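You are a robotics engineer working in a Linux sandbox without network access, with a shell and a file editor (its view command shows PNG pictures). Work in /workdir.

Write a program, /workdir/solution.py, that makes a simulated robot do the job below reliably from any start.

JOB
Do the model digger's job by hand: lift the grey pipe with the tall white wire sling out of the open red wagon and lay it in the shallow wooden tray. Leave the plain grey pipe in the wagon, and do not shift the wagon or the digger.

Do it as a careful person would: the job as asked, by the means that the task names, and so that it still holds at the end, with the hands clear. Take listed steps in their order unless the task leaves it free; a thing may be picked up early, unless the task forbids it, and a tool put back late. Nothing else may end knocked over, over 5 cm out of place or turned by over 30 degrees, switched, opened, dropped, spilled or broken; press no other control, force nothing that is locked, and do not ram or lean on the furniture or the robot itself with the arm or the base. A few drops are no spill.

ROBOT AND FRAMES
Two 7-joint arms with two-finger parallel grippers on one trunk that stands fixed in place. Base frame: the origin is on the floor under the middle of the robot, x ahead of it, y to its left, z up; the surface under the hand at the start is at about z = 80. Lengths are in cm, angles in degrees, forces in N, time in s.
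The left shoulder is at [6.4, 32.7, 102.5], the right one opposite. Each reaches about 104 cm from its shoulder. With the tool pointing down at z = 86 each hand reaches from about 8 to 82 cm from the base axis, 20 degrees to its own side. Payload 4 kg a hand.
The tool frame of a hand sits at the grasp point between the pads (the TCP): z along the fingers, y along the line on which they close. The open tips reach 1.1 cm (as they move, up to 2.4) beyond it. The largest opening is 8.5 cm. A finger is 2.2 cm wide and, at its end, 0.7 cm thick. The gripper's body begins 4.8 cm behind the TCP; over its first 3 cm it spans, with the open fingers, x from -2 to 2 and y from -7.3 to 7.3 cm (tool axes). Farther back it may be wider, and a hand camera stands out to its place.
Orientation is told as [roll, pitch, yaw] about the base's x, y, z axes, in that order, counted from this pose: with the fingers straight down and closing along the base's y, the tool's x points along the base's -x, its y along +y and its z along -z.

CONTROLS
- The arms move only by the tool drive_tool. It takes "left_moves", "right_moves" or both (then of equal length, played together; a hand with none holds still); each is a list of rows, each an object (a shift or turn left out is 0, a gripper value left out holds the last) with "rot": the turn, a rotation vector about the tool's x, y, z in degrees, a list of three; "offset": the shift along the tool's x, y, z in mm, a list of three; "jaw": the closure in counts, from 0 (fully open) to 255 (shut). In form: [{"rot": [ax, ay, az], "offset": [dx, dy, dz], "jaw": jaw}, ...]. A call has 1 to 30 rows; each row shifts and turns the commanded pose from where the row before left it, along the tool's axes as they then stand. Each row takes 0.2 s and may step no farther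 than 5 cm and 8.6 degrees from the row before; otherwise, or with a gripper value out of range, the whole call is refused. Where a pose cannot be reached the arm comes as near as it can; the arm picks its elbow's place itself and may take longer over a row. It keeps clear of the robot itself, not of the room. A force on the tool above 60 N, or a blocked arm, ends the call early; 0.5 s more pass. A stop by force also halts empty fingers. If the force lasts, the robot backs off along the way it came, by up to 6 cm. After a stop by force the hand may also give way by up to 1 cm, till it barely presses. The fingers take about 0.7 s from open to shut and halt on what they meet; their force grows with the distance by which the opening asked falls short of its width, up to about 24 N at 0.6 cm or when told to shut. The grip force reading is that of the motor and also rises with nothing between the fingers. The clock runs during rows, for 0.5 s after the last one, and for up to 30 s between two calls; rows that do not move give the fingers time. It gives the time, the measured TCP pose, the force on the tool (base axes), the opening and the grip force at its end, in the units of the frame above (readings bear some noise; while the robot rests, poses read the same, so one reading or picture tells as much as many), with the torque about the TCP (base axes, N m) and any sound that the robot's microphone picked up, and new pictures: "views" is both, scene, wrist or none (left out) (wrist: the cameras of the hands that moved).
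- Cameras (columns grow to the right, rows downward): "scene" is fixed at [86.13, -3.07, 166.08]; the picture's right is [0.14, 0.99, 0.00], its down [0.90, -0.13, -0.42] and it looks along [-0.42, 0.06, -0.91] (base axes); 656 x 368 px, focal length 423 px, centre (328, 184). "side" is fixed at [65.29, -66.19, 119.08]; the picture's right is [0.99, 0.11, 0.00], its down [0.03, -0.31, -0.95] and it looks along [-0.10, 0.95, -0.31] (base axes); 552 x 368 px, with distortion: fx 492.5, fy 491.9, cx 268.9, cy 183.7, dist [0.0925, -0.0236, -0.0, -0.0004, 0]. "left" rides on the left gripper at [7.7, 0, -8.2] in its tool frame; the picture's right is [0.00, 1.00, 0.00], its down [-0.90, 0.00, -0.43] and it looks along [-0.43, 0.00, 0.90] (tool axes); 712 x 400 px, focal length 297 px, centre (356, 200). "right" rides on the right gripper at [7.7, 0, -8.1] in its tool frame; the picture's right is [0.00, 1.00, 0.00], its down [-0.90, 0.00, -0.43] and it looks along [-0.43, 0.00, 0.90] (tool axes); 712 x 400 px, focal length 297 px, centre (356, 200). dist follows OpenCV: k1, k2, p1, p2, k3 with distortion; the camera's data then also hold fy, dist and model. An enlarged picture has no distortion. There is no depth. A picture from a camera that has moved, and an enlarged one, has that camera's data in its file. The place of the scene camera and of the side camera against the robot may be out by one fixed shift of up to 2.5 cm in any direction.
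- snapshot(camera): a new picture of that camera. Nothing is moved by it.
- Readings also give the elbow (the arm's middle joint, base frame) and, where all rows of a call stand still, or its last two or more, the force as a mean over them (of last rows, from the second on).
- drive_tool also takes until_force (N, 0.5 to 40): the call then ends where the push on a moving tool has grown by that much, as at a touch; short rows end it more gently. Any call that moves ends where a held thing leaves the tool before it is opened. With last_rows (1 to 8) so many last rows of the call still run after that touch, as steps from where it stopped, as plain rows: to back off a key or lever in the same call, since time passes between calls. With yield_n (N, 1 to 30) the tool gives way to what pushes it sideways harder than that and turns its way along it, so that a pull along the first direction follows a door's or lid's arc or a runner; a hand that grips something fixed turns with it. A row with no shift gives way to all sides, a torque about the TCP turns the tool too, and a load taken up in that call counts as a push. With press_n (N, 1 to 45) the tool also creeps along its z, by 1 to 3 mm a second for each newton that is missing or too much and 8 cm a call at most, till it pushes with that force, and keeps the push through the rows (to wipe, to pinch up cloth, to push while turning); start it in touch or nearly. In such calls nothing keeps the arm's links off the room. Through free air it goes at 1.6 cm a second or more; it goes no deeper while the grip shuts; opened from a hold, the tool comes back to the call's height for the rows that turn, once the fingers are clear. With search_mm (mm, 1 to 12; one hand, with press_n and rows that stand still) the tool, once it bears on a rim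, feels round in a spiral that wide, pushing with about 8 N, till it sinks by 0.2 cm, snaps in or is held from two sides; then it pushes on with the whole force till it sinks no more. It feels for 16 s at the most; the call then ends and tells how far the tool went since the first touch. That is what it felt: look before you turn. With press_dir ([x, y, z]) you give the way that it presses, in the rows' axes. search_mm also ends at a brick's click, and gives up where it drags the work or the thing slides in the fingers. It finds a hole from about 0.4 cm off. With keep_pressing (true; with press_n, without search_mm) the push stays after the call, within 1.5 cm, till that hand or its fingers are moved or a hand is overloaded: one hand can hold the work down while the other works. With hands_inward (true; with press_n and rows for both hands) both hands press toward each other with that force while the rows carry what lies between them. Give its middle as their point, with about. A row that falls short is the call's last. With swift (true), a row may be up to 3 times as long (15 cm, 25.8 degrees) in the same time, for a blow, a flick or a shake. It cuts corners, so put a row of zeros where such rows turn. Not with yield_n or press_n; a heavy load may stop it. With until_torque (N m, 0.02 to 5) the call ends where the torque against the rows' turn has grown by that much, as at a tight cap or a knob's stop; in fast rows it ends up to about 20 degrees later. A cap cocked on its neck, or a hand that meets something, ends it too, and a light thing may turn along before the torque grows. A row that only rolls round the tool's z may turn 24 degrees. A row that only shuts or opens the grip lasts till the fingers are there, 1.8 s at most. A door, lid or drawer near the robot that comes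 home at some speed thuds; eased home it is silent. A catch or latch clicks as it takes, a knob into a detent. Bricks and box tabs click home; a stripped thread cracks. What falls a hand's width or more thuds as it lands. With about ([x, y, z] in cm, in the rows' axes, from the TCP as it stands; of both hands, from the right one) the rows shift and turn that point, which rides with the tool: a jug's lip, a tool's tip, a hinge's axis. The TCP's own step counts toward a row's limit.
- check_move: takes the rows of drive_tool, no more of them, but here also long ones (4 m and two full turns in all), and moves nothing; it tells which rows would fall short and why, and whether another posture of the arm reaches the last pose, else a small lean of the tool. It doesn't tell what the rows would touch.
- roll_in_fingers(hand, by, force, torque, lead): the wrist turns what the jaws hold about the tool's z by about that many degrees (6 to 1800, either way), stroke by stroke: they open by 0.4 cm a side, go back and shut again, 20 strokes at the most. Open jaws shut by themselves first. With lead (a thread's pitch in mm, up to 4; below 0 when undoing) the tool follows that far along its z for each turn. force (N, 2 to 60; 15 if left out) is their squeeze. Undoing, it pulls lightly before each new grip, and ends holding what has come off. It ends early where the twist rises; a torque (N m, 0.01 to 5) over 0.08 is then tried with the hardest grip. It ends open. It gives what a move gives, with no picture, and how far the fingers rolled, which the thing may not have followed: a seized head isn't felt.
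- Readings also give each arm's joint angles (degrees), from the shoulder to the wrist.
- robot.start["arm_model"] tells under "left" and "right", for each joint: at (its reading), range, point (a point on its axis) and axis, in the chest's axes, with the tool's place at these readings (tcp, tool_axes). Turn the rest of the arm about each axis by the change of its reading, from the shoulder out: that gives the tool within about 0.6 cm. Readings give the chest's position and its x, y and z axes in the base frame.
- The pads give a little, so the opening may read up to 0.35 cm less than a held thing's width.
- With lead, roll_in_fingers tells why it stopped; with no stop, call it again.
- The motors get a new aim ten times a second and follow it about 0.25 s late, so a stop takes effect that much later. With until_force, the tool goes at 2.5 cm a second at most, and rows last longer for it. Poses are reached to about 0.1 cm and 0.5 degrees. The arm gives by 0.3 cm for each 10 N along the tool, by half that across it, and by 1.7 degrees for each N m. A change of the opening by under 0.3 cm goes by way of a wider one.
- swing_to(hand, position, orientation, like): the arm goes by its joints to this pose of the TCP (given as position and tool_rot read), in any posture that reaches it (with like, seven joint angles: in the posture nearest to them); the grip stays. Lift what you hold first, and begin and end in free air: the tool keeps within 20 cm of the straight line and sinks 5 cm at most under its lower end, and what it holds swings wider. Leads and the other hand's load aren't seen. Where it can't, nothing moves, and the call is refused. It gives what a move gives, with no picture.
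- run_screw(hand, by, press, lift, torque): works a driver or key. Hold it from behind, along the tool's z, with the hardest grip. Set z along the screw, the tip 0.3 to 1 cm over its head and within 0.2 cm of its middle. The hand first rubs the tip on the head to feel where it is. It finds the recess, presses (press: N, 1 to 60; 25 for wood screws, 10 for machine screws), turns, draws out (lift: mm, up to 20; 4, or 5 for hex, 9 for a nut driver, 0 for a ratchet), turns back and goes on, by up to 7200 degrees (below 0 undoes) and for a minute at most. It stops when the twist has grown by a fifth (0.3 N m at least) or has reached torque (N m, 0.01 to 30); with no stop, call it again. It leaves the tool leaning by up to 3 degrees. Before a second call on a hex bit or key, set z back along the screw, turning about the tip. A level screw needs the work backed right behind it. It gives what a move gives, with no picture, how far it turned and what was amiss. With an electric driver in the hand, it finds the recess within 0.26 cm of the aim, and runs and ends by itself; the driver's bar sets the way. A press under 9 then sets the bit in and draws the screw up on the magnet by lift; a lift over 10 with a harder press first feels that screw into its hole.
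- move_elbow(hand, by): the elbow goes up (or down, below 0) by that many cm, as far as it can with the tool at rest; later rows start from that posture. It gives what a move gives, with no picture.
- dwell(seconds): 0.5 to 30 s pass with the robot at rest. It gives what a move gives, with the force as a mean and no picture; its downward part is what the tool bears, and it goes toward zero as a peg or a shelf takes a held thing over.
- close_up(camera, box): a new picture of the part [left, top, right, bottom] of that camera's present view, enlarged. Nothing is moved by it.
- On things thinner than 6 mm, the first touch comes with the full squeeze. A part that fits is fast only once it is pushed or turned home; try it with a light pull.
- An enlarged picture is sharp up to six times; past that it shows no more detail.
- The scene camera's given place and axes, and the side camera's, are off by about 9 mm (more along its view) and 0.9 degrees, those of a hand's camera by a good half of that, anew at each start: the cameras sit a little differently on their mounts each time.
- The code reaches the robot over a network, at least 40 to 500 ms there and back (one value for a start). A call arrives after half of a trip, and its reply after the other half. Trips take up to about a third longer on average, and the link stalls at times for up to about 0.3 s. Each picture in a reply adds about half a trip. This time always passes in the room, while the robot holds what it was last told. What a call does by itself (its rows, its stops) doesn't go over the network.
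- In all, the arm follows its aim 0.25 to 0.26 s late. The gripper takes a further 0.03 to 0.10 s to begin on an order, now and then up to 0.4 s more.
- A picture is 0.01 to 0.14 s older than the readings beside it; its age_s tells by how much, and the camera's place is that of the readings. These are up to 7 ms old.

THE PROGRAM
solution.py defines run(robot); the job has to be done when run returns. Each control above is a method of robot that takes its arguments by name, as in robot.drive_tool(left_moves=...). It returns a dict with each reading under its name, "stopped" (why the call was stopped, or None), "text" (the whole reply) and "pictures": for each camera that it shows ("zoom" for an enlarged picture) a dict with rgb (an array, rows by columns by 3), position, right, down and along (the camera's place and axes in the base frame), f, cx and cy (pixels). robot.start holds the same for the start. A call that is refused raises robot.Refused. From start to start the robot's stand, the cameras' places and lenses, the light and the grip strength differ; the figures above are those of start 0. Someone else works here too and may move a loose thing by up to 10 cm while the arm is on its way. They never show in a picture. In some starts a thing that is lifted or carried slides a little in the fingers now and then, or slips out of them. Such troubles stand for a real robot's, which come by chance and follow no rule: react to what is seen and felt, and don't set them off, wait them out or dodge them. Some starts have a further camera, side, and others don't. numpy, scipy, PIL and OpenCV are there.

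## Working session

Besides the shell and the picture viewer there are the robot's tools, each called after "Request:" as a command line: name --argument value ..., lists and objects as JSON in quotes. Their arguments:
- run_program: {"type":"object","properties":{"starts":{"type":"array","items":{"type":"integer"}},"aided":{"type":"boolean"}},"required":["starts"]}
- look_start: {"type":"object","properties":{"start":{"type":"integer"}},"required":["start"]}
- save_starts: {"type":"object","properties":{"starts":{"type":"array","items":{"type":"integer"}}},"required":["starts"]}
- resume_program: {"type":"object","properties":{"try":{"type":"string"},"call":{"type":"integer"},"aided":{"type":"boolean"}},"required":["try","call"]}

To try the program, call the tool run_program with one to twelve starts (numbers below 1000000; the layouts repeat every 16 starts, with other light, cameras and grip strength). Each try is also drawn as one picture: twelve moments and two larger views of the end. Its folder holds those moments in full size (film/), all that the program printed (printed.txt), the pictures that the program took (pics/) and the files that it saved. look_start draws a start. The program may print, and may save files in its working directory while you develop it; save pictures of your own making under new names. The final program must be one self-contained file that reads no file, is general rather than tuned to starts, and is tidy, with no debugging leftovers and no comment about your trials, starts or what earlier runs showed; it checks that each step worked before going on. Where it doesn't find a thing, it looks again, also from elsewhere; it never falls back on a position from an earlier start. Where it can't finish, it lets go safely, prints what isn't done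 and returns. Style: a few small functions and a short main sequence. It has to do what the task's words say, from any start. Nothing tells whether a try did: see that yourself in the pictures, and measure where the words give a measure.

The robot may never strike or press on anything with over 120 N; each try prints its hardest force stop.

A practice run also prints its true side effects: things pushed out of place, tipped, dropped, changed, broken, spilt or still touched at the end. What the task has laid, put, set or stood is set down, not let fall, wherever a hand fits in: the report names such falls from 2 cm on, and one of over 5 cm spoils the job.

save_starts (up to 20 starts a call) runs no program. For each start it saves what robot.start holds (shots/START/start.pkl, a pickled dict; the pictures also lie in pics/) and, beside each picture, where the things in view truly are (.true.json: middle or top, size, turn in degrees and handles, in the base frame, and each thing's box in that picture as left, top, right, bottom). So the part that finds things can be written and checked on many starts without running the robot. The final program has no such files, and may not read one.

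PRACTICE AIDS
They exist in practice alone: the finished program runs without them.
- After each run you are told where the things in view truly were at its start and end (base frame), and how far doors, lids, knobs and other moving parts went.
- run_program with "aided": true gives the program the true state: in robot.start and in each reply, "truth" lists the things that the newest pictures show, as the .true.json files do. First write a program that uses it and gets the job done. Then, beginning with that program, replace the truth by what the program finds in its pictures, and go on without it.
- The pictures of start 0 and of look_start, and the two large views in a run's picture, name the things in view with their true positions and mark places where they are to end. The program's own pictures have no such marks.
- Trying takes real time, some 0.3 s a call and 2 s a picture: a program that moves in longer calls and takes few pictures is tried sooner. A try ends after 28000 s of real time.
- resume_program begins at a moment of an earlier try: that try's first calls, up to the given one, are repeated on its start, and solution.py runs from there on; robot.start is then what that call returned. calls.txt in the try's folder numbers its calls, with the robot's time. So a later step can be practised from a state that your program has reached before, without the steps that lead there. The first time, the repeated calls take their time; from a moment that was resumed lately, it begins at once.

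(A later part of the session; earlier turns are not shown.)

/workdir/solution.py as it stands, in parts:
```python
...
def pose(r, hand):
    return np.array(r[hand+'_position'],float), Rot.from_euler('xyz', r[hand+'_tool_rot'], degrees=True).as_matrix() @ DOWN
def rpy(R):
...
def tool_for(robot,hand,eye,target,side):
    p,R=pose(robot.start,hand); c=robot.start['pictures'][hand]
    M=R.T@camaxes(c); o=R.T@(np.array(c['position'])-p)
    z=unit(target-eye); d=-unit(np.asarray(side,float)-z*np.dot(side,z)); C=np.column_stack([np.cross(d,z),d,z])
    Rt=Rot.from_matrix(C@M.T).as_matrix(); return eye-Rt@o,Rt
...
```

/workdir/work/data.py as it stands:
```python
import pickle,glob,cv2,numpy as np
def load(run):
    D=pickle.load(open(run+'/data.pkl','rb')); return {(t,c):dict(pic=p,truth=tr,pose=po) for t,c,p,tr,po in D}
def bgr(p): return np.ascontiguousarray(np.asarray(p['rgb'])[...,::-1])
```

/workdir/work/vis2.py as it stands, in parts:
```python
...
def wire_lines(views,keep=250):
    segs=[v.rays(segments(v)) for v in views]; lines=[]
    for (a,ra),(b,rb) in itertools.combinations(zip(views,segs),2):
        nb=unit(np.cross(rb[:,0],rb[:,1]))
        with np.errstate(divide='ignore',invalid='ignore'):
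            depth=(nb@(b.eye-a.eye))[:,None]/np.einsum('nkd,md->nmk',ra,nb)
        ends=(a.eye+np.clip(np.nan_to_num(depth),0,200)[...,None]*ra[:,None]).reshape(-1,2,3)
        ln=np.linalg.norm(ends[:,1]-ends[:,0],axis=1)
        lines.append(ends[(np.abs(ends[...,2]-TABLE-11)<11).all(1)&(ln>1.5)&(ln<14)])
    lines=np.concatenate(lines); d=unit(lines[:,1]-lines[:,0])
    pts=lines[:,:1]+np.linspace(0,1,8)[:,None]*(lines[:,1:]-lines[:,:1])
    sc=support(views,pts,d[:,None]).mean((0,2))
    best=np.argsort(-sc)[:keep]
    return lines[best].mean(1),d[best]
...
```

```bash
cd /workdir
cat > work/sol.py <<'EOF'
"""Lift the pipe with the tall wire sling out of the red wagon and lay it in the wooden tray.

The right hand serves as the digger's hook: its lower finger goes through the sling and carries
the pipe, while the upper finger closes over the wire as a keeper without squeezing it. The left
hand holds its camera over the tray. Lengths are in cm and angles in degrees.
"""
import itertools
from functools import cached_property
from typing import NamedTuple

import cv2
import numpy as np
from scipy import ndimage
from scipy.optimize import least_squares
from scipy.spatial.transform import Rotation, Slerp

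UP = np.array([0.0, 0.0, 1.0])
TABLE = 80.0
WAGON = np.array([28.5, 9.5, 6.0])
TRAY = np.array([25.0, 12.4, 2.0])
TRAY_WALL, TRAY_FLOOR = 0.6, 0.3
PIPE_LENGTH, PIPE_RADIUS = 21.5, 1.1

# The sling's frame: origin at its peak, x along the pipe toward the short leg, z away from the pipe.
LEGS = np.array([[-0.8996, 0.0, -0.4368], [0.8049, 0.0, -0.5934]])
LEG_LENGTHS = np.array([11.8, 9.2])
PIPE_MIDDLE = np.array([-1.93, 0.0, -7.0])
PIPE_ENDS = PIPE_MIDDLE + np.outer([-0.5, 0.5], [PIPE_LENGTH, 0, 0])
HOOK_POINT = 2.0 * LEGS[0]  # on the long leg, above the pipe's centre of mass

WIRE_DEPTH = 1.1  # of the wire beyond the TCP; the fingertips then stay short of the bucket
CARRY_HEIGHT = TABLE + 17.5
JAW_STEPS = [195, 204, 213, 222, 232, 243]  # from 2 cm open to a gap that the wire plays in


class Trouble(Exception):
    """A step did not work."""


# ---------------------------------------------------------------- geometry

def unit(v):
    return v / np.maximum(np.linalg.norm(v, axis=-1, keepdims=True), 1e-9)


def turn(degrees):
    return Rotation.from_rotvec(degrees, degrees=True).as_matrix()


def frame(z, x):
    """Axes with z as given and x as near to the given one as can be."""
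    y = unit(np.cross(z, x))
    return np.stack([np.cross(y, unit(z)), y, unit(z)], -1)


class Pose(NamedTuple):
    at: np.ndarray
    axes: np.ndarray

    def world(self, points):
        return self.at + points @ self.axes.T

    def local(self, points):
        return (points - self.at) @ self.axes

    def shifted(self, by):
        return Pose(self.at + by, self.axes)

    def turned(self, degrees, about):
        return Pose(about + turn(degrees) @ (self.at - about), turn(degrees) @ self.axes)

    def carried(self, old, new):
        """This pose after riding along with a frame that goes from old to new."""
        return Pose(new.world(old.local(self.at)), new.axes @ old.axes.T @ self.axes)


def ground_grid(step, z, x=(25, 115), y=(-50, 50)):
    return np.stack(np.broadcast_arrays(np.arange(*x, step)[:, None], np.arange(*y, step), z), -1)


def sample(image, pixels):
    return ndimage.map_coordinates(image, [pixels[..., 1], pixels[..., 0]], order=1)


# ---------------------------------------------------------------- pictures

class View:
    """A picture with its camera's pose, corrected for how the camera sits on its mount."""

    def __init__(self, camera, picture, mount=(0,) * 6):
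        self.camera, self.rgb = camera, np.ascontiguousarray(picture["rgb"], np.uint8)
        self.f, self.centre = picture["f"], np.array([picture["cx"], picture["cy"]]) - 0.5
        self.nominal = Pose(np.array(picture["position"]),
                            np.column_stack([picture[k] for k in ("right", "down", "along")]))
        self.correct(np.array(mount))

    def correct(self, mount):
        self.pose = Pose(self.nominal.world(mount[:3]), self.nominal.axes @ turn(mount[3:]))

    def project(self, points):
        local = self.pose.local(points)
        return self.centre + self.f * local[..., :2] / np.maximum(local[..., 2:], 0.5)

    def rays(self, pixels):
        flat = (pixels - self.centre) / self.f
        return unit(np.concatenate([flat, np.ones_like(flat[..., :1])], -1) @ self.pose.axes.T)

    def across(self, points, directions):
        """Pixels of points on lines, the lines' normals there, and pixels per cm."""
        pixels = self.project(points)
        along = unit(self.project(points + 0.1 * directions) - pixels)
        return pixels, along[..., ::-1] * [1, -1], self.f / np.linalg.norm(points - self.pose.at, axis=-1)

    @cached_property
    def whiteness(self):
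        return np.log1p(cv2.GaussianBlur(self.rgb.min(2).astype(np.float32), (0, 0), 0.7) / 50)

    @cached_property
    def colours(self):
        """The picture without its colour cast: the commonest tone is taken as grey."""
        rgb = cv2.GaussianBlur(self.rgb.astype(np.float32), (0, 0), 0.6) + 4
        tones = rgb[::4, ::4].reshape(-1, 3)
        tones = tones[tones.max(1) > 55]
        tones /= tones.mean(1, keepdims=True)
        grey = np.median(tones, 0)
        for radius in (0.3, 0.2, 0.1):
            off = np.linalg.norm(tones - grey, axis=1)
            grey = np.median(tones[off <= max(radius, np.percentile(off, 10))], 0)
        return rgb / grey

    def tint(self, a, b):
        a, b = self.colours[..., a], self.colours[..., b]
        return (a - b) / (a + b + 8)


def features(view, grid):
    """SIFT features of the picture as laid flat on the grid: places there, pixels, descriptors."""
    pixels = view.project(grid).astype(np.float32)
    flat = cv2.remap(cv2.cvtColor(view.rgb, cv2.COLOR_RGB2GRAY), pixels, None, cv2.INTER_CUBIC)
    sift = cv2.SIFT_create(2500, contrastThreshold=0.015, enable_precise_upscale=True)
    keys, descriptors = sift.detectAndCompute(flat, cv2.erode(np.uint8(flat > 0), np.ones((15, 15))))
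    places = np.array([key.pt for key in keys]).reshape(-1, 2)
    return places, np.stack([sample(pixels[..., k], places) for k in (0, 1)], -1), descriptors


def shared_features(views, wagon):
    """Pairs of views with the pixels at which both show the same things round the wagon."""
    grid = ground_grid(0.08, TABLE + 3, wagon.at[0] + [-22, 18], wagon.at[1] + [-32, 32])
    found = [(view, *features(view, grid)) for view in views]
    for (a, qa, pa, da), (b, qb, pb, db) in itertools.combinations(found, 2):
        if min(len(qa), len(qb)) > 20:
            near = np.uint8(np.abs(qa[:, None] - qb).max(-1) < 70)
            best = [m[0] for m in cv2.BFMatcher().knnMatch(da, db, k=2, mask=near)
                    if len(m) == 2 and m[0].distance < 0.7 * m[1].distance]
            yield a, b, pa[[m.queryIdx for m in best]], pb[[m.trainIdx for m in best]]


def ray_gaps(a, b, pixels_a, pixels_b):
    """By how many pixels the rays of two views miss each other."""
    rays_a, rays_b, base = a.rays(pixels_a), b.rays(pixels_b), unit(b.pose.at - a.pose.at)
    na, nb = np.cross(base, rays_a), np.cross(base, rays_b)
    return a.f * np.sum(na * rays_b, 1) / np.sqrt(np.sum(na * na + nb * nb, 1) + 1e-9)


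def calibrate(views, wagon):
    """How the hand cameras sit on their mounts: the errors at which all their views agree."""
    pairs = list(shared_features(views, wagon))

    def misfit(x):
        for view in views:
            view.correct(x[:6] if view.camera == "left" else x[6:])
        return np.concatenate([ray_gaps(*pair) for pair in pairs] + [0.5 * x])

    x = np.zeros(12)
    for scale in (6, 3, 1.5, 0.5):
        x = least_squares(misfit, x, loss="cauchy", f_scale=scale).x
    if np.sum(np.abs(misfit(x)) < 1) < 150:
        raise Trouble("the hand cameras' pictures do not fit together")
    return {"left": x[:6], "right": x[6:]}


# ---------------------------------------------------------------- the wagon and the tray

def wood(view):
    warm, reddish = view.tint(0, 2), view.tint(0, 1)
    tests = [warm / 0.25, (0.62 - warm) / 0.1, (0.7 * warm - reddish) / 0.05, (reddish + 0.01) / 0.04]
    return np.clip(tests, 0, 1).prod(0)


def red(view):
    return np.clip((view.tint(0, 1) - 1.5 * np.maximum(view.tint(1, 2), 0) - 0.03) / 0.1, 0, 1)


def find_box(views, colour, size, least):
    """Rough pose of the box of this colour and size on the table (x along it, to the left)."""
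    grid = ground_grid(0.5, TABLE + size[2] - 0.5)
    plan = np.max([sample(colour(view), view.project(grid)) for view in views], 0).astype(np.float32)
    around = ground_grid(0.5, 0, (-18, 18.1), (-18, 18.1))

    def mean(mask):
        return cv2.filter2D(plan, -1, mask / mask.sum(), borderType=cv2.BORDER_CONSTANT)

    best = None
    for yaw in range(0, 180, 5):
        local = (around @ turn(yaw * UP))[..., :2]
        beyond = np.concatenate([local, -local], -1) - np.tile(size[:2] / 2, 2)
        band = (beyond.max(-1) > 0.7) & (beyond.max(-1) < 3)
        sides = [mean(band & (beyond.argmax(-1) == side)) for side in range(4)]
        score = mean(beyond.max(-1) < 0) - 0.7 * np.max(sides, 0)
        if score.max() > least:
            least = score.max()
            best = Pose(np.append(grid.reshape(-1, 3)[score.argmax(), :2], TABLE), turn(yaw * UP))
    return best


def rim_edges(view, points, directions, reach):
    """Near each rim point, the pixel where the wood ends, its normal in cm, and a weight."""
    pixels, normals, scale = view.across(points, directions)
    shifts = np.linspace(-reach, reach, 41) * scale[..., None]
    normal = normals[..., None, :]
    probes = pixels[..., None, :] + shifts[..., None] * normal
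    warmth = view.colours[..., 0] - view.colours[..., 2]
    step = sum(sample(warmth, probes - k * normal) - sample(warmth, probes + k * normal) for k in (1, 2))
    step *= sample(view.colours[..., 1], probes + 5 * normal) > 29
    best = step.argmax(-1)
    weights = np.clip(step.max(-1) / 20 - 0.6, 0, 1) * (best > 0) * (best < 40)
    edges = pixels + np.take_along_axis(shifts, best[..., None], -1) * normals
    return edges, normals / scale[..., None], weights


def fit_tray(views, tray):
    """The tray's pose from its rim near this one, or None if the rim is not there."""
    outward = np.array([[-1, 0, 0], [1, 0, 0], [0, -1, 0], [0, 1, 0]])[:, None]
    along = np.cross(outward, UP)
    rim = (outward + np.linspace(-0.9, 0.9, 24)[:, None] * along) * TRAY / 2 + TRAY[2] * UP
    for reach in (1.5, 0.7, 0.3, 0.3):
        edges, normals, weights = map(np.array, zip(*[
            rim_edges(view, tray.world(rim), along @ tray.axes.T, reach) for view in views]))

        def moved(x):
            return tray.turned(5 * x[3] * UP, tray.at).shifted(x[:3])

        def gaps(x):
            return np.sum(([view.project(moved(x).world(rim)) for view in views] - edges) * normals, -1)

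        x = least_squares(lambda x: np.append(weights * gaps(x), x * [0.05, 0.05, 2, 0.05]),
                          np.zeros(4), loss="cauchy", f_scale=reach / 4).x
        seen = ((weights > 0.5) & (np.abs(gaps(x)) < 0.25)).any(0).mean(1)
        tray = moved(x)
    return tray if seen[:2].min() > 0.2 and seen[2:].min() > 0.2 and seen.mean() > 0.55 else None


def find_tray(views, last=None):
    tray = last and fit_tray(views, last)
    for view in views:
        rough = None if tray else find_box([view], wood, TRAY, 0.3)
        tray = tray or (rough and fit_tray(views, rough))
    return tray


# ---------------------------------------------------------------- the sling

def wire_points(count):
    """Points along both legs in the sling's frame, and the wire's direction at each."""
    directions = np.repeat(LEGS, count, 0)
    return np.outer(LEG_LENGTHS, np.linspace(0.04, 1, count)).reshape(-1, 1) * directions, directions


def ridge(view, pixels, normals, scale, shifts):
    """How much whiter than both its sides a thin line is, for each shift along the normals."""
    probes = pixels[..., None, :] + shifts[:, None] * normals[..., None, :]
    aside = ((2.6 + 0.08 * scale)[..., None] * normals)[..., None, :]
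    left, right = sample(view.whiteness, probes + aside), sample(view.whiteness, probes - aside)
    return (sample(view.whiteness, probes) - np.maximum(left, right)) * (np.minimum(left, right) > 0)


def support(views, points, directions):
    """For each view and point, from 0 to 1: whether a white line runs through it that way."""
    lines = [ridge(view, *view.across(points, directions), np.array([-1.2, 0, 1.2])) for view in views]
    return np.clip(np.max(lines, -1) / 0.2, 0, 1)


def leg_support(views, sling):
    """The share of each leg that each view shows; the pose may hold many candidates."""
    points, directions = wire_points(16)
    rotate = np.swapaxes(sling.axes, -1, -2)
    shown = support(views, sling.at[..., None, :] + points @ rotate, directions @ rotate)
    return shown.reshape(*shown.shape[:-1], 2, 16).mean(-1)


def white_segments(view):
    """Rays through the ends of the picture's thin white straight lines."""
    ends = cv2.createLineSegmentDetector().detect(view.rgb.min(2))[0].reshape(-1, 2, 2).astype(float)
    ends = ends[np.linalg.norm(ends[:, 1] - ends[:, 0], axis=1) > 14]
    normals = unit(ends[:, 1:] - ends[:, :1])[..., ::-1] * [1, -1]
    pixels, shifts = np.linspace(ends[:, 0], ends[:, 1], 8, axis=1), np.arange(-3, 3.1, 0.5)
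    strength = np.median(ridge(view, pixels, normals, np.array(10.0), shifts), axis=1)
    return view.rays((ends + shifts[strength.argmax(1), None, None] * normals)[strength.max(1) > 0.1])


def white_lines(views):
    """Middles and directions of the white lines in space that the views agree on best."""
    lines = []
    for (a, rays_a), (b, rays_b) in itertools.combinations([(v, white_segments(v)) for v in views], 2):
        planes = np.cross(rays_b[:, 0], rays_b[:, 1])
        slant = np.einsum("nkd,md->nmk", rays_a, planes) + 1e-12
        depth = np.clip((planes @ (b.pose.at - a.pose.at))[:, None] / slant, 0, 200)
        ends = (a.pose.at + depth[..., None] * rays_a[:, None]).reshape(-1, 2, 3)
        length = np.linalg.norm(ends[:, 1] - ends[:, 0], axis=1)
        lines.append(ends[(np.abs(ends[..., 2] - TABLE - 10) < 10).all(1) & (length > 1.5) & (length < 14)])
    ends = np.concatenate(lines)
    directions = unit(ends[:, 1] - ends[:, 0])
    score = support(views, np.linspace(ends[:, 0], ends[:, 1], 8, axis=1), directions[:, None]).mean((0, 2))
    best = np.argsort(-score)[:400]
    return ends[best].mean(1), directions[best]


def sling_candidates(views):
    """Poses of all pairs of white lines that meet as the sling's legs do, over a level pipe."""
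    middles, directions = white_lines(views)
    i, j = np.nonzero(np.abs(np.abs(directions @ directions.T) + LEGS[0] @ LEGS[1]) < 0.12)
    u, v, between = directions[i], directions[j], middles[j] - middles[i]
    cos, along_u, along_v = (np.sum(p * q, 1, keepdims=True) for p, q in ((u, v), (between, u), (between, v)))
    s, t = (along_u - cos * along_v) / (1 - cos ** 2), (cos * along_u - along_v) / (1 - cos ** 2)
    peak, miss = middles[i] + s * u, np.linalg.norm(s * u - t * v - between, axis=1)
    u, v = -np.sign(s) * u, -np.sign(t) * v
    axes = frame(u + v, u) @ frame(LEGS.sum(0), LEGS[0]).T
    fits = ((miss < 0.6) & (np.sum(u * v, 1) < 0) & (np.abs(np.hstack([s, t])) < LEG_LENGTHS).all(1)
            & (np.abs(axes[:, 2, 0]) < 0.35) & ((peak + axes @ PIPE_MIDDLE)[:, 2] > TABLE))
    return Pose(peak[fits], axes[fits])


def fit_sling(views, sling, reaches=(5, 3, 1.5, 1.5)):
    """Draw the sling's pose onto the white lines within reach (pixels), round by round."""
    points, directions = wire_points(30)
    for reach in reaches:
        shifts, found = np.linspace(-reach, reach, 33), []
        for view in views:
            pixels, normals, scale = view.across(sling.world(points), directions @ sling.axes.T)
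            strength = ridge(view, pixels, normals, scale, shifts)
            best = strength.argmax(1)
            weights = np.clip(strength.max(1) / 0.15 - 0.3, 0, 1) * (best > 0) * (best < 32)
            found.append((view, pixels + shifts[best, None] * normals, weights[:, None] * normals))

        def moved(x):
            return sling.turned(8 * x[3:], sling.at).shifted(x[:3])

        def misfit(x):
            wire = moved(x).world(points)
            return np.concatenate([np.sum((v.project(wire) - p) * n, 1) for v, p, n in found] + [2 * x])

        sling = moved(least_squares(misfit, np.zeros(6), loss="cauchy", f_scale=reach / 3).x)
    return sling


def find_sling(views):
    """The sling's pose, wherever it is, or None."""
    candidates = sling_candidates(views)
    if not len(candidates.at):
        return None
    best = leg_support(views, candidates).mean((0, 2)).argmax()
    sling = fit_sling(views, Pose(candidates.at[best], candidates.axes[best]))
    return sling if np.sort(leg_support(views, sling).min(1))[-3] > 0.7 else None


def track_sling(views, expected):
    """The sling's pose if it is near the expected one, else None; fingers may hide the long leg."""
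    hook = expected.world(HOOK_POINT)
    seeds = [expected.turned(yaw * UP, hook).shifted(slide * expected.axes @ LEGS[0])
             for yaw in (0, -12, 12, -28, 28) for slide in (0, 0.8)]
    fits = [fit_sling(views, seed, (14, 7, 3, 1.5)) for seed in seeds]
    sling = max(fits, key=lambda fit: leg_support(views, fit).mean())
    long_leg, short_leg = leg_support(views, sling).T
    return sling if short_leg.min() > 0.5 and long_leg.max() > 0.2 else None


def lies_in(sling, tray):
    ends = tray.local(sling.world(PIPE_ENDS))
    room = TRAY[:2] / 2 - TRAY_WALL - [0, PIPE_RADIUS]
    return (np.abs(ends[:, :2]) < room + 0.4).all() and (ends[:, 2] < TRAY_FLOOR + PIPE_RADIUS + 0.8).all()


# ---------------------------------------------------------------- the robot

class Rig:
    """The robot with its latest readings and what is known of its cameras' mounts."""

    def __init__(self, robot):
        self.robot, self.reading = robot, robot.start
        self.mounts = dict.fromkeys(("scene", "left", "right"), np.zeros(6))
        self.first_tool = {hand: self.tool(hand) for hand in ("left", "right")}
        self.first_view = {camera: View(camera, robot.start["pictures"][camera]) for camera in self.mounts}

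    def tool(self, hand="right"):
        lean = Rotation.from_euler("xyz", self.reading[hand + "_tool_rot"], degrees=True).as_matrix()
        return Pose(np.array(self.reading[hand + "_position"], float), lean @ np.diag([-1.0, 1.0, -1.0]))

    def look(self, *cameras):
        return [View(c, self.robot.snapshot(camera=c)["pictures"][c], self.mounts[c]) for c in cameras]

    def move(self, *way, hand="right", step=4.0, **options):
        """Glide through these poses, at most step cm a row; tells whether the last one was reached."""
        way = [self.tool(hand), *way]
        places, turns = np.array([p.at for p in way]), Rotation.from_matrix([p.axes for p in way])
        effort = np.maximum(np.linalg.norm(np.diff(places, axis=0), axis=1) / step,
                            np.degrees((turns[:-1].inv() * turns[1:]).magnitude()) / min(3 * step, 8))
        marks = np.append(0, np.cumsum(effort + 1e-6))
        times = marks[-1] * np.sin(np.linspace(0, np.pi / 2, int(marks[-1] * np.pi / 2) + 3)) ** 2
        places = np.column_stack([np.interp(times, marks, column) for column in places.T])
        turns = Slerp(marks, turns)(times)
        offsets = turns[:-1].inv().apply(10 * np.diff(places, axis=0))
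        rots = (turns[:-1].inv() * turns[1:]).as_rotvec(degrees=True)
        rows = [{"offset": offset.tolist(), "rot": rot.tolist()} for offset, rot in zip(offsets, rots)]
        for first in range(0, len(rows), 30):
            self.reading = self.robot.drive_tool(**{hand + "_moves": rows[first:first + 30]}, **options)
            if self.reading["stopped"]:
                return False
        return np.linalg.norm(self.tool(hand).at - way[-1].at) < 0.8

    def reach(self, *way, **options):
        if not self.move(*way, **options):
            raise Trouble("the right hand did not get where it should")

    def jaw(self, steps):
        self.reading = self.robot.drive_tool(right_moves=[{"jaw": counts} for counts in steps])

    def aim(self, hand, eye, target, top):
        """Put a hand's camera at eye, facing the target, with the picture's top toward top."""
        camera = Pose(eye, frame(target - eye, np.cross(target - eye, top)))
        self.move(self.first_tool[hand].carried(self.first_view[hand].nominal, camera), hand=hand)


# ---------------------------------------------------------------- the steps

def spot(rig):
    """Rough poses of the wagon and the tray, from the scene camera or else from the hands."""
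    wagon = tray = None
    for camera in ("scene", "right", "left"):
        if not (wagon and tray):
            if camera != "scene":
                rig.aim(camera, rig.first_tool[camera].at + [-4, 0, 10], np.array([70, 0, TABLE]), [0, 1, 0])
            views = rig.look(camera)
            wagon = wagon or find_box(views, red, WAGON, 0.2)
            tray = tray or find_box(views, wood, TRAY, 0.4)
    if not (wagon and tray):
        raise Trouble("the red wagon or the tray is not to be seen")
    return wagon, tray


def watch(rig, tray):
    rig.aim("left", tray.at + [2, 15, 47], tray.at + [6, 0, 4], [0, -1, 0])


def survey(rig, wagon, tray):
    """Look from several sides, then return the poses of the sling and the tray."""
    # Offsets from the wagon's foot: along the track to the left, toward the robot, up.
    stations = [((0, 32, 38), (0, 9, 3), 0), ((-13, 27, 30), (0, 6, 6), 60),
                ((13, 25, 27), (0, 4, 7), 0), ((5, 23, 23), (0, 2, 8), 35)]
    for shift in (0, -5, 5):
        centre = wagon.shifted(wagon.axes @ [shift, abs(shift), abs(shift) / 2])
        rig.aim("left", tray.at + [-12, 34 + shift, 40], tray.at + [10, 0, 4], [-0.5, -1, 0])
        views = rig.look("left")
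        rig.jaw([0])
        for eye, target, roll in stations:
            top = turn([roll, 0, 0]) @ wagon.axes[:, 0]
            rig.aim("right", centre.world(np.array(eye)), centre.world(np.array(target)), top)
            views += rig.look("right")
        watch(rig, tray)
        views += rig.look("left")
        rig.mounts.update(calibrate(views + [rig.first_view["left"], rig.first_view["right"]], wagon))
        sling, found = find_sling(views), find_tray(views)
        if sling and found:
            return sling, found
    raise Trouble("the sling or the tray is not to be seen")


def hook_pose(sling, raised=0.0):
    """Tool pose with the long leg between the fingers: level, or dipped where the table is near."""
    wire, leg = sling.world(HOOK_POINT), -sling.axes @ LEGS[0]
    ahead = unit(np.cross(sling.axes[:, 0], UP))
    dip = np.radians(np.clip(7 * (TABLE + 8.5 - wire[2]), 0, 25))
    axes = frame(np.cos(dip) * ahead * np.sign(ahead[0]) - np.sin(dip) * UP, leg)
    return Pose(wire - WIRE_DEPTH * axes[:, 2] + raised * axes[:, 1] * np.sign(axes[2, 1]), axes)


def backed(tool, by):
    return tool.shifted(-by * tool.axes[:, 2])


def at_height(tool, z):
    return tool.shifted((z - tool.at[2]) * UP)


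def wire_in_hand(sling, tool):
    """Where the long leg crosses the middle of the fingers, in the tool's frame."""
    peak, leg = tool.local(sling.at), sling.axes @ LEGS[0] @ tool.axes
    return peak - leg * peak[0] / leg[0]


def see_sling(rig, expected):
    for _ in range(2):
        views = rig.look("right", "left")
        sling = track_sling(views, expected)
        if sling:
            return sling, views
    raise Trouble("the sling is not where it was expected")


def see_hanging(rig, expected):
    sling, views = see_sling(rig, expected)
    _, off_pads, depth = wire_in_hand(sling, rig.tool())
    if abs(off_pads) > 0.7 or depth > 2.5:
        raise Trouble("the sling is not on the finger")
    return sling, views


def hook(rig, sling):
    """Bring the wire between the fingers and close them round it."""
    if sling.axes[2, 2] < 0.6:
        raise Trouble("the sling lies too flat for a finger to go through it")
    rig.jaw(JAW_STEPS[:1])
    rig.reach(at_height(backed(hook_pose(sling), 9), CARRY_HEIGHT))
    for _ in range(3):
        rig.reach(backed(hook_pose(sling, 0.3), 5), step=2.0)
        before, (sling, _) = sling, see_sling(rig, sling)
        if np.linalg.norm(sling.at - before.at) < 0.5:
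            break
    rig.reach(hook_pose(sling, 0.3), step=0.5, until_force=6)
    rig.reach(hook_pose(sling, 0.3), step=0.5)
    sling, _ = see_sling(rig, sling)
    _, off_middle, depth = wire_in_hand(sling, rig.tool())
    if abs(off_middle) > 0.7 or abs(depth - WIRE_DEPTH) > 0.5:
        raise Trouble("the wire is not between the fingers")
    rig.jaw(JAW_STEPS[1:])
    return sling


def lift(rig, sling):
    """Rise clear of the plain pipe, then draw back over it and from under the bucket."""
    tool = rig.tool()
    way = [backed(tool, back).shifted(rise * UP) for back, rise in ((-0.15, 0.5), (-0.1, 1.6), (0.35, 2.7), (2, 4))]
    level = hook_pose(at_height(sling, CARRY_HEIGHT + 1))
    rig.reach(*way, backed(level, 4), step=0.5)
    return see_hanging(rig, backed(sling.shifted(rig.tool().at - tool.at), 0))[0]


def laying_pose(sling, tool, tray):
    """Tool pose, at its present height, that hangs the pipe along the middle of the tray."""
    pipe = tray.axes.T @ sling.axes[:, 0]
    yaw, middle = -np.degrees(np.arctan(pipe[1] / pipe[0])), sling.world(PIPE_MIDDLE)
    return tool.turned(yaw * UP, middle).shifted((tray.at - middle) * [1, 1, 0])


def carry(rig, sling, tray):
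    """Hang the pipe just above the tray, following the tray if it has been moved."""
    for _ in range(6):
        tool = rig.tool()
        above = laying_pose(sling, tool, tray)
        clearance = sling.world(PIPE_ENDS)[:, 2].min() - PIPE_RADIUS - tray.at[2] - TRAY[2]
        if np.linalg.norm(above.at - tool.at) > 3:
            rig.reach(at_height(tool, CARRY_HEIGHT), at_height(above, CARRY_HEIGHT), step=1.3)
        rig.reach(above.shifted((1.5 - clearance) * UP), step=0.6)
        sling, views = see_hanging(rig, sling.carried(tool, rig.tool()))
        tray = see_tray(rig, views, tray)
        ends = tray.local(sling.world(PIPE_ENDS))
        if abs(ends[:, 0].mean()) < 0.6 and np.abs(ends[:, 1]).max() < 2:
            return sling, tray
    raise Trouble("the pipe does not hang still over the tray")


def see_tray(rig, views, last):
    tray = find_tray(views, last)
    for shift in ((8, 0, 0), (0, -8, 4), (-8, 8, 0)):
        if not tray:
            watch(rig, last.shifted(np.array(shift)))
            tray = find_tray(views[:1] + rig.look("left"))
    if not tray:
        raise Trouble("the tray is not to be seen")
    return tray


def set_down(rig, sling, tool, floor):
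    """Lower the pipe from this tool pose onto the floor and free the wire between the fingers."""
    sling = sling.carried(rig.tool(), tool)
    wire = tool.world(wire_in_hand(sling, tool))
    drop = sling.world(PIPE_MIDDLE)[2] - PIPE_RADIUS - floor
    dip = np.clip(7 * (TABLE + 8.5 - wire[2] + drop), 0, 25)
    tool = tool.turned(dip * unit(np.cross(UP, tool.axes[:, 2])), wire).shifted(-drop * UP)
    rig.move(tool.shifted(0.4 * UP), step=0.25, until_force=5)
    rig.jaw(JAW_STEPS[-2::-1])
    rig.move(rig.tool().shifted(-0.55 * UP), step=0.25, until_force=5)
    return sling.shifted(-drop * UP)


def withdraw(rig):
    """Draw the fingers straight out of the sling and rise."""
    rig.reach(backed(rig.tool(), 5), step=0.5, until_force=5)
    tool = backed(rig.tool(), 3)
    rig.move(tool, at_height(tool, CARRY_HEIGHT), step=2.0)


def transfer(rig, sling, tray):
    sling = lift(rig, hook(rig, sling))
    sling, tray = carry(rig, sling, tray)
    sling = set_down(rig, sling, laying_pose(sling, rig.tool(), tray), tray.at[2] + TRAY_FLOOR)
    withdraw(rig)
    sling, views = see_sling(rig, sling)
    return sling, see_tray(rig, views, tray)


def run(robot):
    rig = Rig(robot)
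    wagon, tray = spot(rig)
    sling, tray = survey(rig, wagon, tray)
    sling, tray = transfer(rig, sling, tray)
    print(lies_in(sling, tray))
EOF
cat > work/t7.py <<'EOF'
import sys,time; sys.path.insert(0,'work')
from data import *; from sol import *
np.set_printoptions(precision=2,suppress=True,linewidth=200)
RUNS=['runs/012_start12']+['runs/013_start%d'%i for i in (13,15,7,3,20)]
def eul(R): return Rotation.from_matrix(R).as_euler('xyz',degrees=True).round(1)
for run in RUNS:
    D=load(run)
    ks=[('l1','left'),('v0','right'),('v1','right'),('v2','right'),('v3','right'),('l2','left'),('start','left'),('start','right')]
    tr=[x for x in D['v3','right']['truth'] if 'sling' in x['name']][0]; T=np.array(tr['centre'])-[17.9,2.7,9.2]
    V=[View(k[1],D[k]['pic']) for k in ks]; t=time.time()
    m=calibrate(V,Pose(T+[18.4,2.5,0],turn(90*UP))); t1=time.time()
    s=find_sling(V[:6]); t2=time.time(); tray=find_tray(V[:6]); t3=time.time()
    C=sling_candidates(V[:6]); sc=leg_support(V[:6],C).mean((0,2)); far=np.linalg.norm(C.at-s.at,axis=1)>2
    print(run[-8:],s.at-tr['centre'],eul(s.axes),'%.2f %.2f'%(sc.max(),sc[far].max() if far.any() else 0),tray.at-T,eul(tray.axes)[2],'%.1f %.1f %.1f'%(t1-t,t2-t1,t3-t2))
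    p0=Pose(*D['at','right']['pose'])
    for tag in ('pre','lifted','near','down','end','final'):
        W=[View(c,D[tag,c]['pic'],m[c]) for c in ('right','left')]; p=Pose(*D[tag,'right']['pose'])
        e=s if tag=='pre' else s.carried(p0,p) if tag in('lifted','near') else s.shifted(T-tr['centre']+[-1.5,0,4.4]) 
        t=time.time(); f=track_sling(W,e); t=time.time()-t
        q=[x for x in D[tag,'right']['truth']+D[tag,'left']['truth'] if 'sling' in x['name']][0]
        ft=find_tray(W,tray) if tag in('near','final') else None
        if f is None: print('    ',tag,None); continue
        print('    ',tag,f.world(np.array([-1.93,0,-4.02]))-q['centre'],eul(f.axes),q['yaw']+180,q['tilt'],leg_support(W,f).ravel(),wire_in_hand(f,p)[1:],ft and (ft.at-T,lies_in(f,ft)),'%.1f'%t)
EOF
python work/t7.py
```

```text
_start12 [0.14 1.88 4.06] [ 1.9 -0.1 89.9] 0.96 0.72 [-0.05 -0.03  0.02] 90.1 8.4 2.3 0.5
     pre [-0.05 -0.    0.09] [ 1.4 -0.2 89.9] 90.0 0 [0.86 0.91 1.   1.  ] [-0.18  6.  ] None 0.3
     lifted [ 0.48 -0.22  0.18] [-4.2 -1.5 92.2] 90.0 1 [0.62 0.91 0.28 0.97] [0.11 1.24] None 0.3
     near [-0.1  -0.14  0.19] [ 2.2 -1.9 93.3] 92.0 3 [0.65 0.9  0.57 1.  ] [0.11 1.03] (array([0.01, 0.29, 0.01]), np.False_) 0.3
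     down [-0.02 -0.08  0.15] [ 2.9 -0.5 89.1] 89.0 0 [0.72 1.   0.7  1.  ] [0.01 1.17] None 0.2
     end [ 0.   -0.05  0.14] [ 2.  -0.  89.2] 89.0 0 [0.95 0.98 1.   1.  ] [-0.04  5.18] None 0.2
     final [ 0.01 -0.01  0.15] [ 1.6  0.2 89.2] 89.0 0 [0.94 0.82 1.   1.  ] [-8.97 12.01] (array([-0.11,  0.  ,  0.07]), np.True_) 0.2
_start13 [0.19 2.   3.99] [ 1.7 -0.1 89.8] 0.97 0.00 [-0.06  0.09  0.01] 89.9 5.9 3.5 0.5
     pre [0.06 0.08 0.01] [ 1.7 -0.3 90. ] 90.0 0 [0.79 0.93 1.   1.  ] [-0.14  6.1 ] None 0.2
     lifted [0.08 0.05 0.06] [ 0.1 -0.6 87.8] 89.0 2 [0.73 0.98 0.28 1.  ] [-0.17  1.2 ] None 0.2
     near [ 0.18 -0.07 -0.06] [-5.7  0.6 85.7] 87.0 7 [0.45 0.77 0.63 1.  ] [-0.19  1.25] None 0.3
     down [0.04 0.04 0.1 ] [ 2.7 -0.4 78.2] 78.0 0 [0.47 0.84 0.58 0.9 ] [0.12 1.96] None 0.3
     end [0.05 0.03 0.1 ] [ 2.5 -0.3 78.3] 78.0 0 [0.94 0.78 1.   0.94] [0.1  6.01] None 0.3
     final [0.09 0.09 0.02] [ 2.  -0.1 78.4] 78.0 0 [1.   0.79 1.   0.98] [-8.88 13.61] (array([-0.15,  0.07,  0.1 ]), np.True_) 0.2
_start15 [0.07 1.98 4.04] [ 1.5 -0.2 90.2] 0.96 0.65 [-0.13  0.08  0.04] 90.0 7.8 2.4 0.5
     pre [-0.11  0.09  0.02] [ 1.4 -0.  89.8] 90.0 0 [0.83 0.85 1.   1.  ] [-0.24  6.  ] None 0.2
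     lifted [-1.58  0.27  0.19] [13.6 -0.9 78.1] 88.0 5 [0.62 0.91 0.33 1.  ] [-0.09  0.44] None 0.2
     near [ 0.65  0.03 -0.1 ] [-4.7  4.2 88.1] 94.0 6 [0.31 0.94 0.61 1.  ] [-0.25  1.12] None 0.3
     down [-0.1  -0.02  0.1 ] [ 2.5 -0.3 82.9] 83.0 0 [0.66 0.94 0.6  1.  ] [0.09 1.59] None 0.2
     end [-0.09  0.04  0.06] [ 2.2 -0.2 82.9] 83.0 0 [0.98 0.85 0.85 1.  ] [-0.01  5.56] None 0.3
     final [-0.07  0.05  0.1 ] [ 1.9  0.  83. ] 83.0 0 [0.91 0.86 0.9  1.  ] [-8.78 12.96] (array([-0.13,  0.06,  0.01]), np.True_) 0.2
3_start7 [0.17 1.99 3.99] [ 1.8 -0.1 89.9] 0.97 0.75 [0.   0.08 0.01] 90.1 5.1 3.5 0.5
     pre [ 0.05  0.03 -0.03] [ 1.6 -0.4 90.1] 90.0 0 [0.91 0.97 1.   1.  ] [-0.3   6.14] None 0.3
     lifted [-0.03  0.09  0.01] [ 0.7 -1.2 90. ] 90.0 2 [0.61 0.99 0.3  1.  ] [-0.13  1.08] None 0.3
     near [-0.02  0.06  0.02] [ 1.5 -2.2 88.1] 88.0 2 [0.51 0.94 0.66 0.99] [-0.03  1.14] (array([-0.  ,  0.38, -0.03]), np.False_) 0.3
     down [ 0.   -0.01  0.08] [ 3.  -0.  84.2] 85.0 0 [0.44 0.95 0.57 0.91] [0.27 1.31] None 0.3
     end [ 0.02 -0.03  0.05] [ 3.1 -0.3 84.4] 85.0 0 [0.94 0.93 0.95 0.91] [0.21 5.31] None 0.3
     final [ 0.05 -0.01  0.05] [ 2.4  0.2 84.5] 85.0 0 [0.88 0.91 0.94 0.89] [-8.58 12.61] (array([-0.02,  0.05, -0.02]), np.True_) 0.2
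3_start3 [0.1  1.97 4.06] [ 1.9  0.  89.9] 0.98 0.64 [-0.1   0.03  0.06] 90.0 7.5 3.2 0.5
     pre [-0.09  0.13  0.09] [ 1.6 -0.2 90.3] 90.0 0 [0.87 0.91 1.   1.  ] [-0.28  5.85] None 0.2
     lifted [-2.85  0.86  0.59] [30.6 -1.2 75.9] 87.0 7 [0.4  0.84 0.37 1.  ] [-0.19 -0.16] None 0.3
     near [-0.32  0.07  0.11] [ 0.9 -2.6 89.6] 88.0 6 [0.65 0.76 0.63 1.  ] [0.03 1.04] None 0.3
     down [-0.04 -0.02  0.14] [ 2.4 -0.9 85.8] 86.0 0 [0.63 0.9  0.67 0.98] [0.05 1.6 ] None 0.2
     end [-0.03  0.13  0.12] [ 2.2  0.1 85.7] 86.0 0 [1.   0.82 0.97 0.9 ] [-0.07  5.7 ] None 0.2
     final [-0.03  0.01  0.12] [ 2.1 -0.3 85.7] 86.0 0 [1.   0.85 0.93 1.  ] [-8.87 12.6 ] (array([-0.15,  0.03,  0.07]), np.True_) 0.2
_start20 [0.23 1.85 4.04] [ 1.7 -0.1 89.7] 0.96 0.59 [ 0.07 -0.02  0.05] 90.0 4.8 3.2 0.5
     pre [ 0.18 -0.16  0.05] [ 2.9 -0.1 88.9] 90.0 0 [0.88 0.95 1.   1.  ] [-0.21  6.33] None 0.3
     lifted [-1.23 -0.1   0.17] [16.2  1.1 76.3] 88.0 3 [0.38 0.96 0.37 0.98] [-0.04  0.9 ] None 0.3
     near [ 0.44 -0.51  0.2 ] [ 7.8 -6.1 91.9] 94.0 7 [0.26 0.85 0.65 0.94] [0.46 1.49] None 0.3
     down [ 0.07 -0.28  0.13] [ 4.1 -0.4 85.6] 86.0 0 [0.43 0.98 0.49 0.94] [0.14 1.33] None 0.2
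     end [ 0.09 -0.22  0.14] [ 3.5 -0.2 85.5] 86.0 0 [0.94 0.93 0.83 0.91] [0.08 5.33] None 0.3
     final [ 0.1  -0.11  0.08] [ 2.8  0.1 85.6] 86.0 0 [1.   0.95 0.88 0.89] [-8.96 12.36] (array([ 0.  , -0.01,  0.1 ]), np.True_) 0.3/workdir/work/sol.py:112: RuntimeWarning: divide by zero encountered in divide
  return pixels, along[..., ::-1] * [1, -1], self.f / np.linalg.norm(points - self.pose.at, axis=-1)
```

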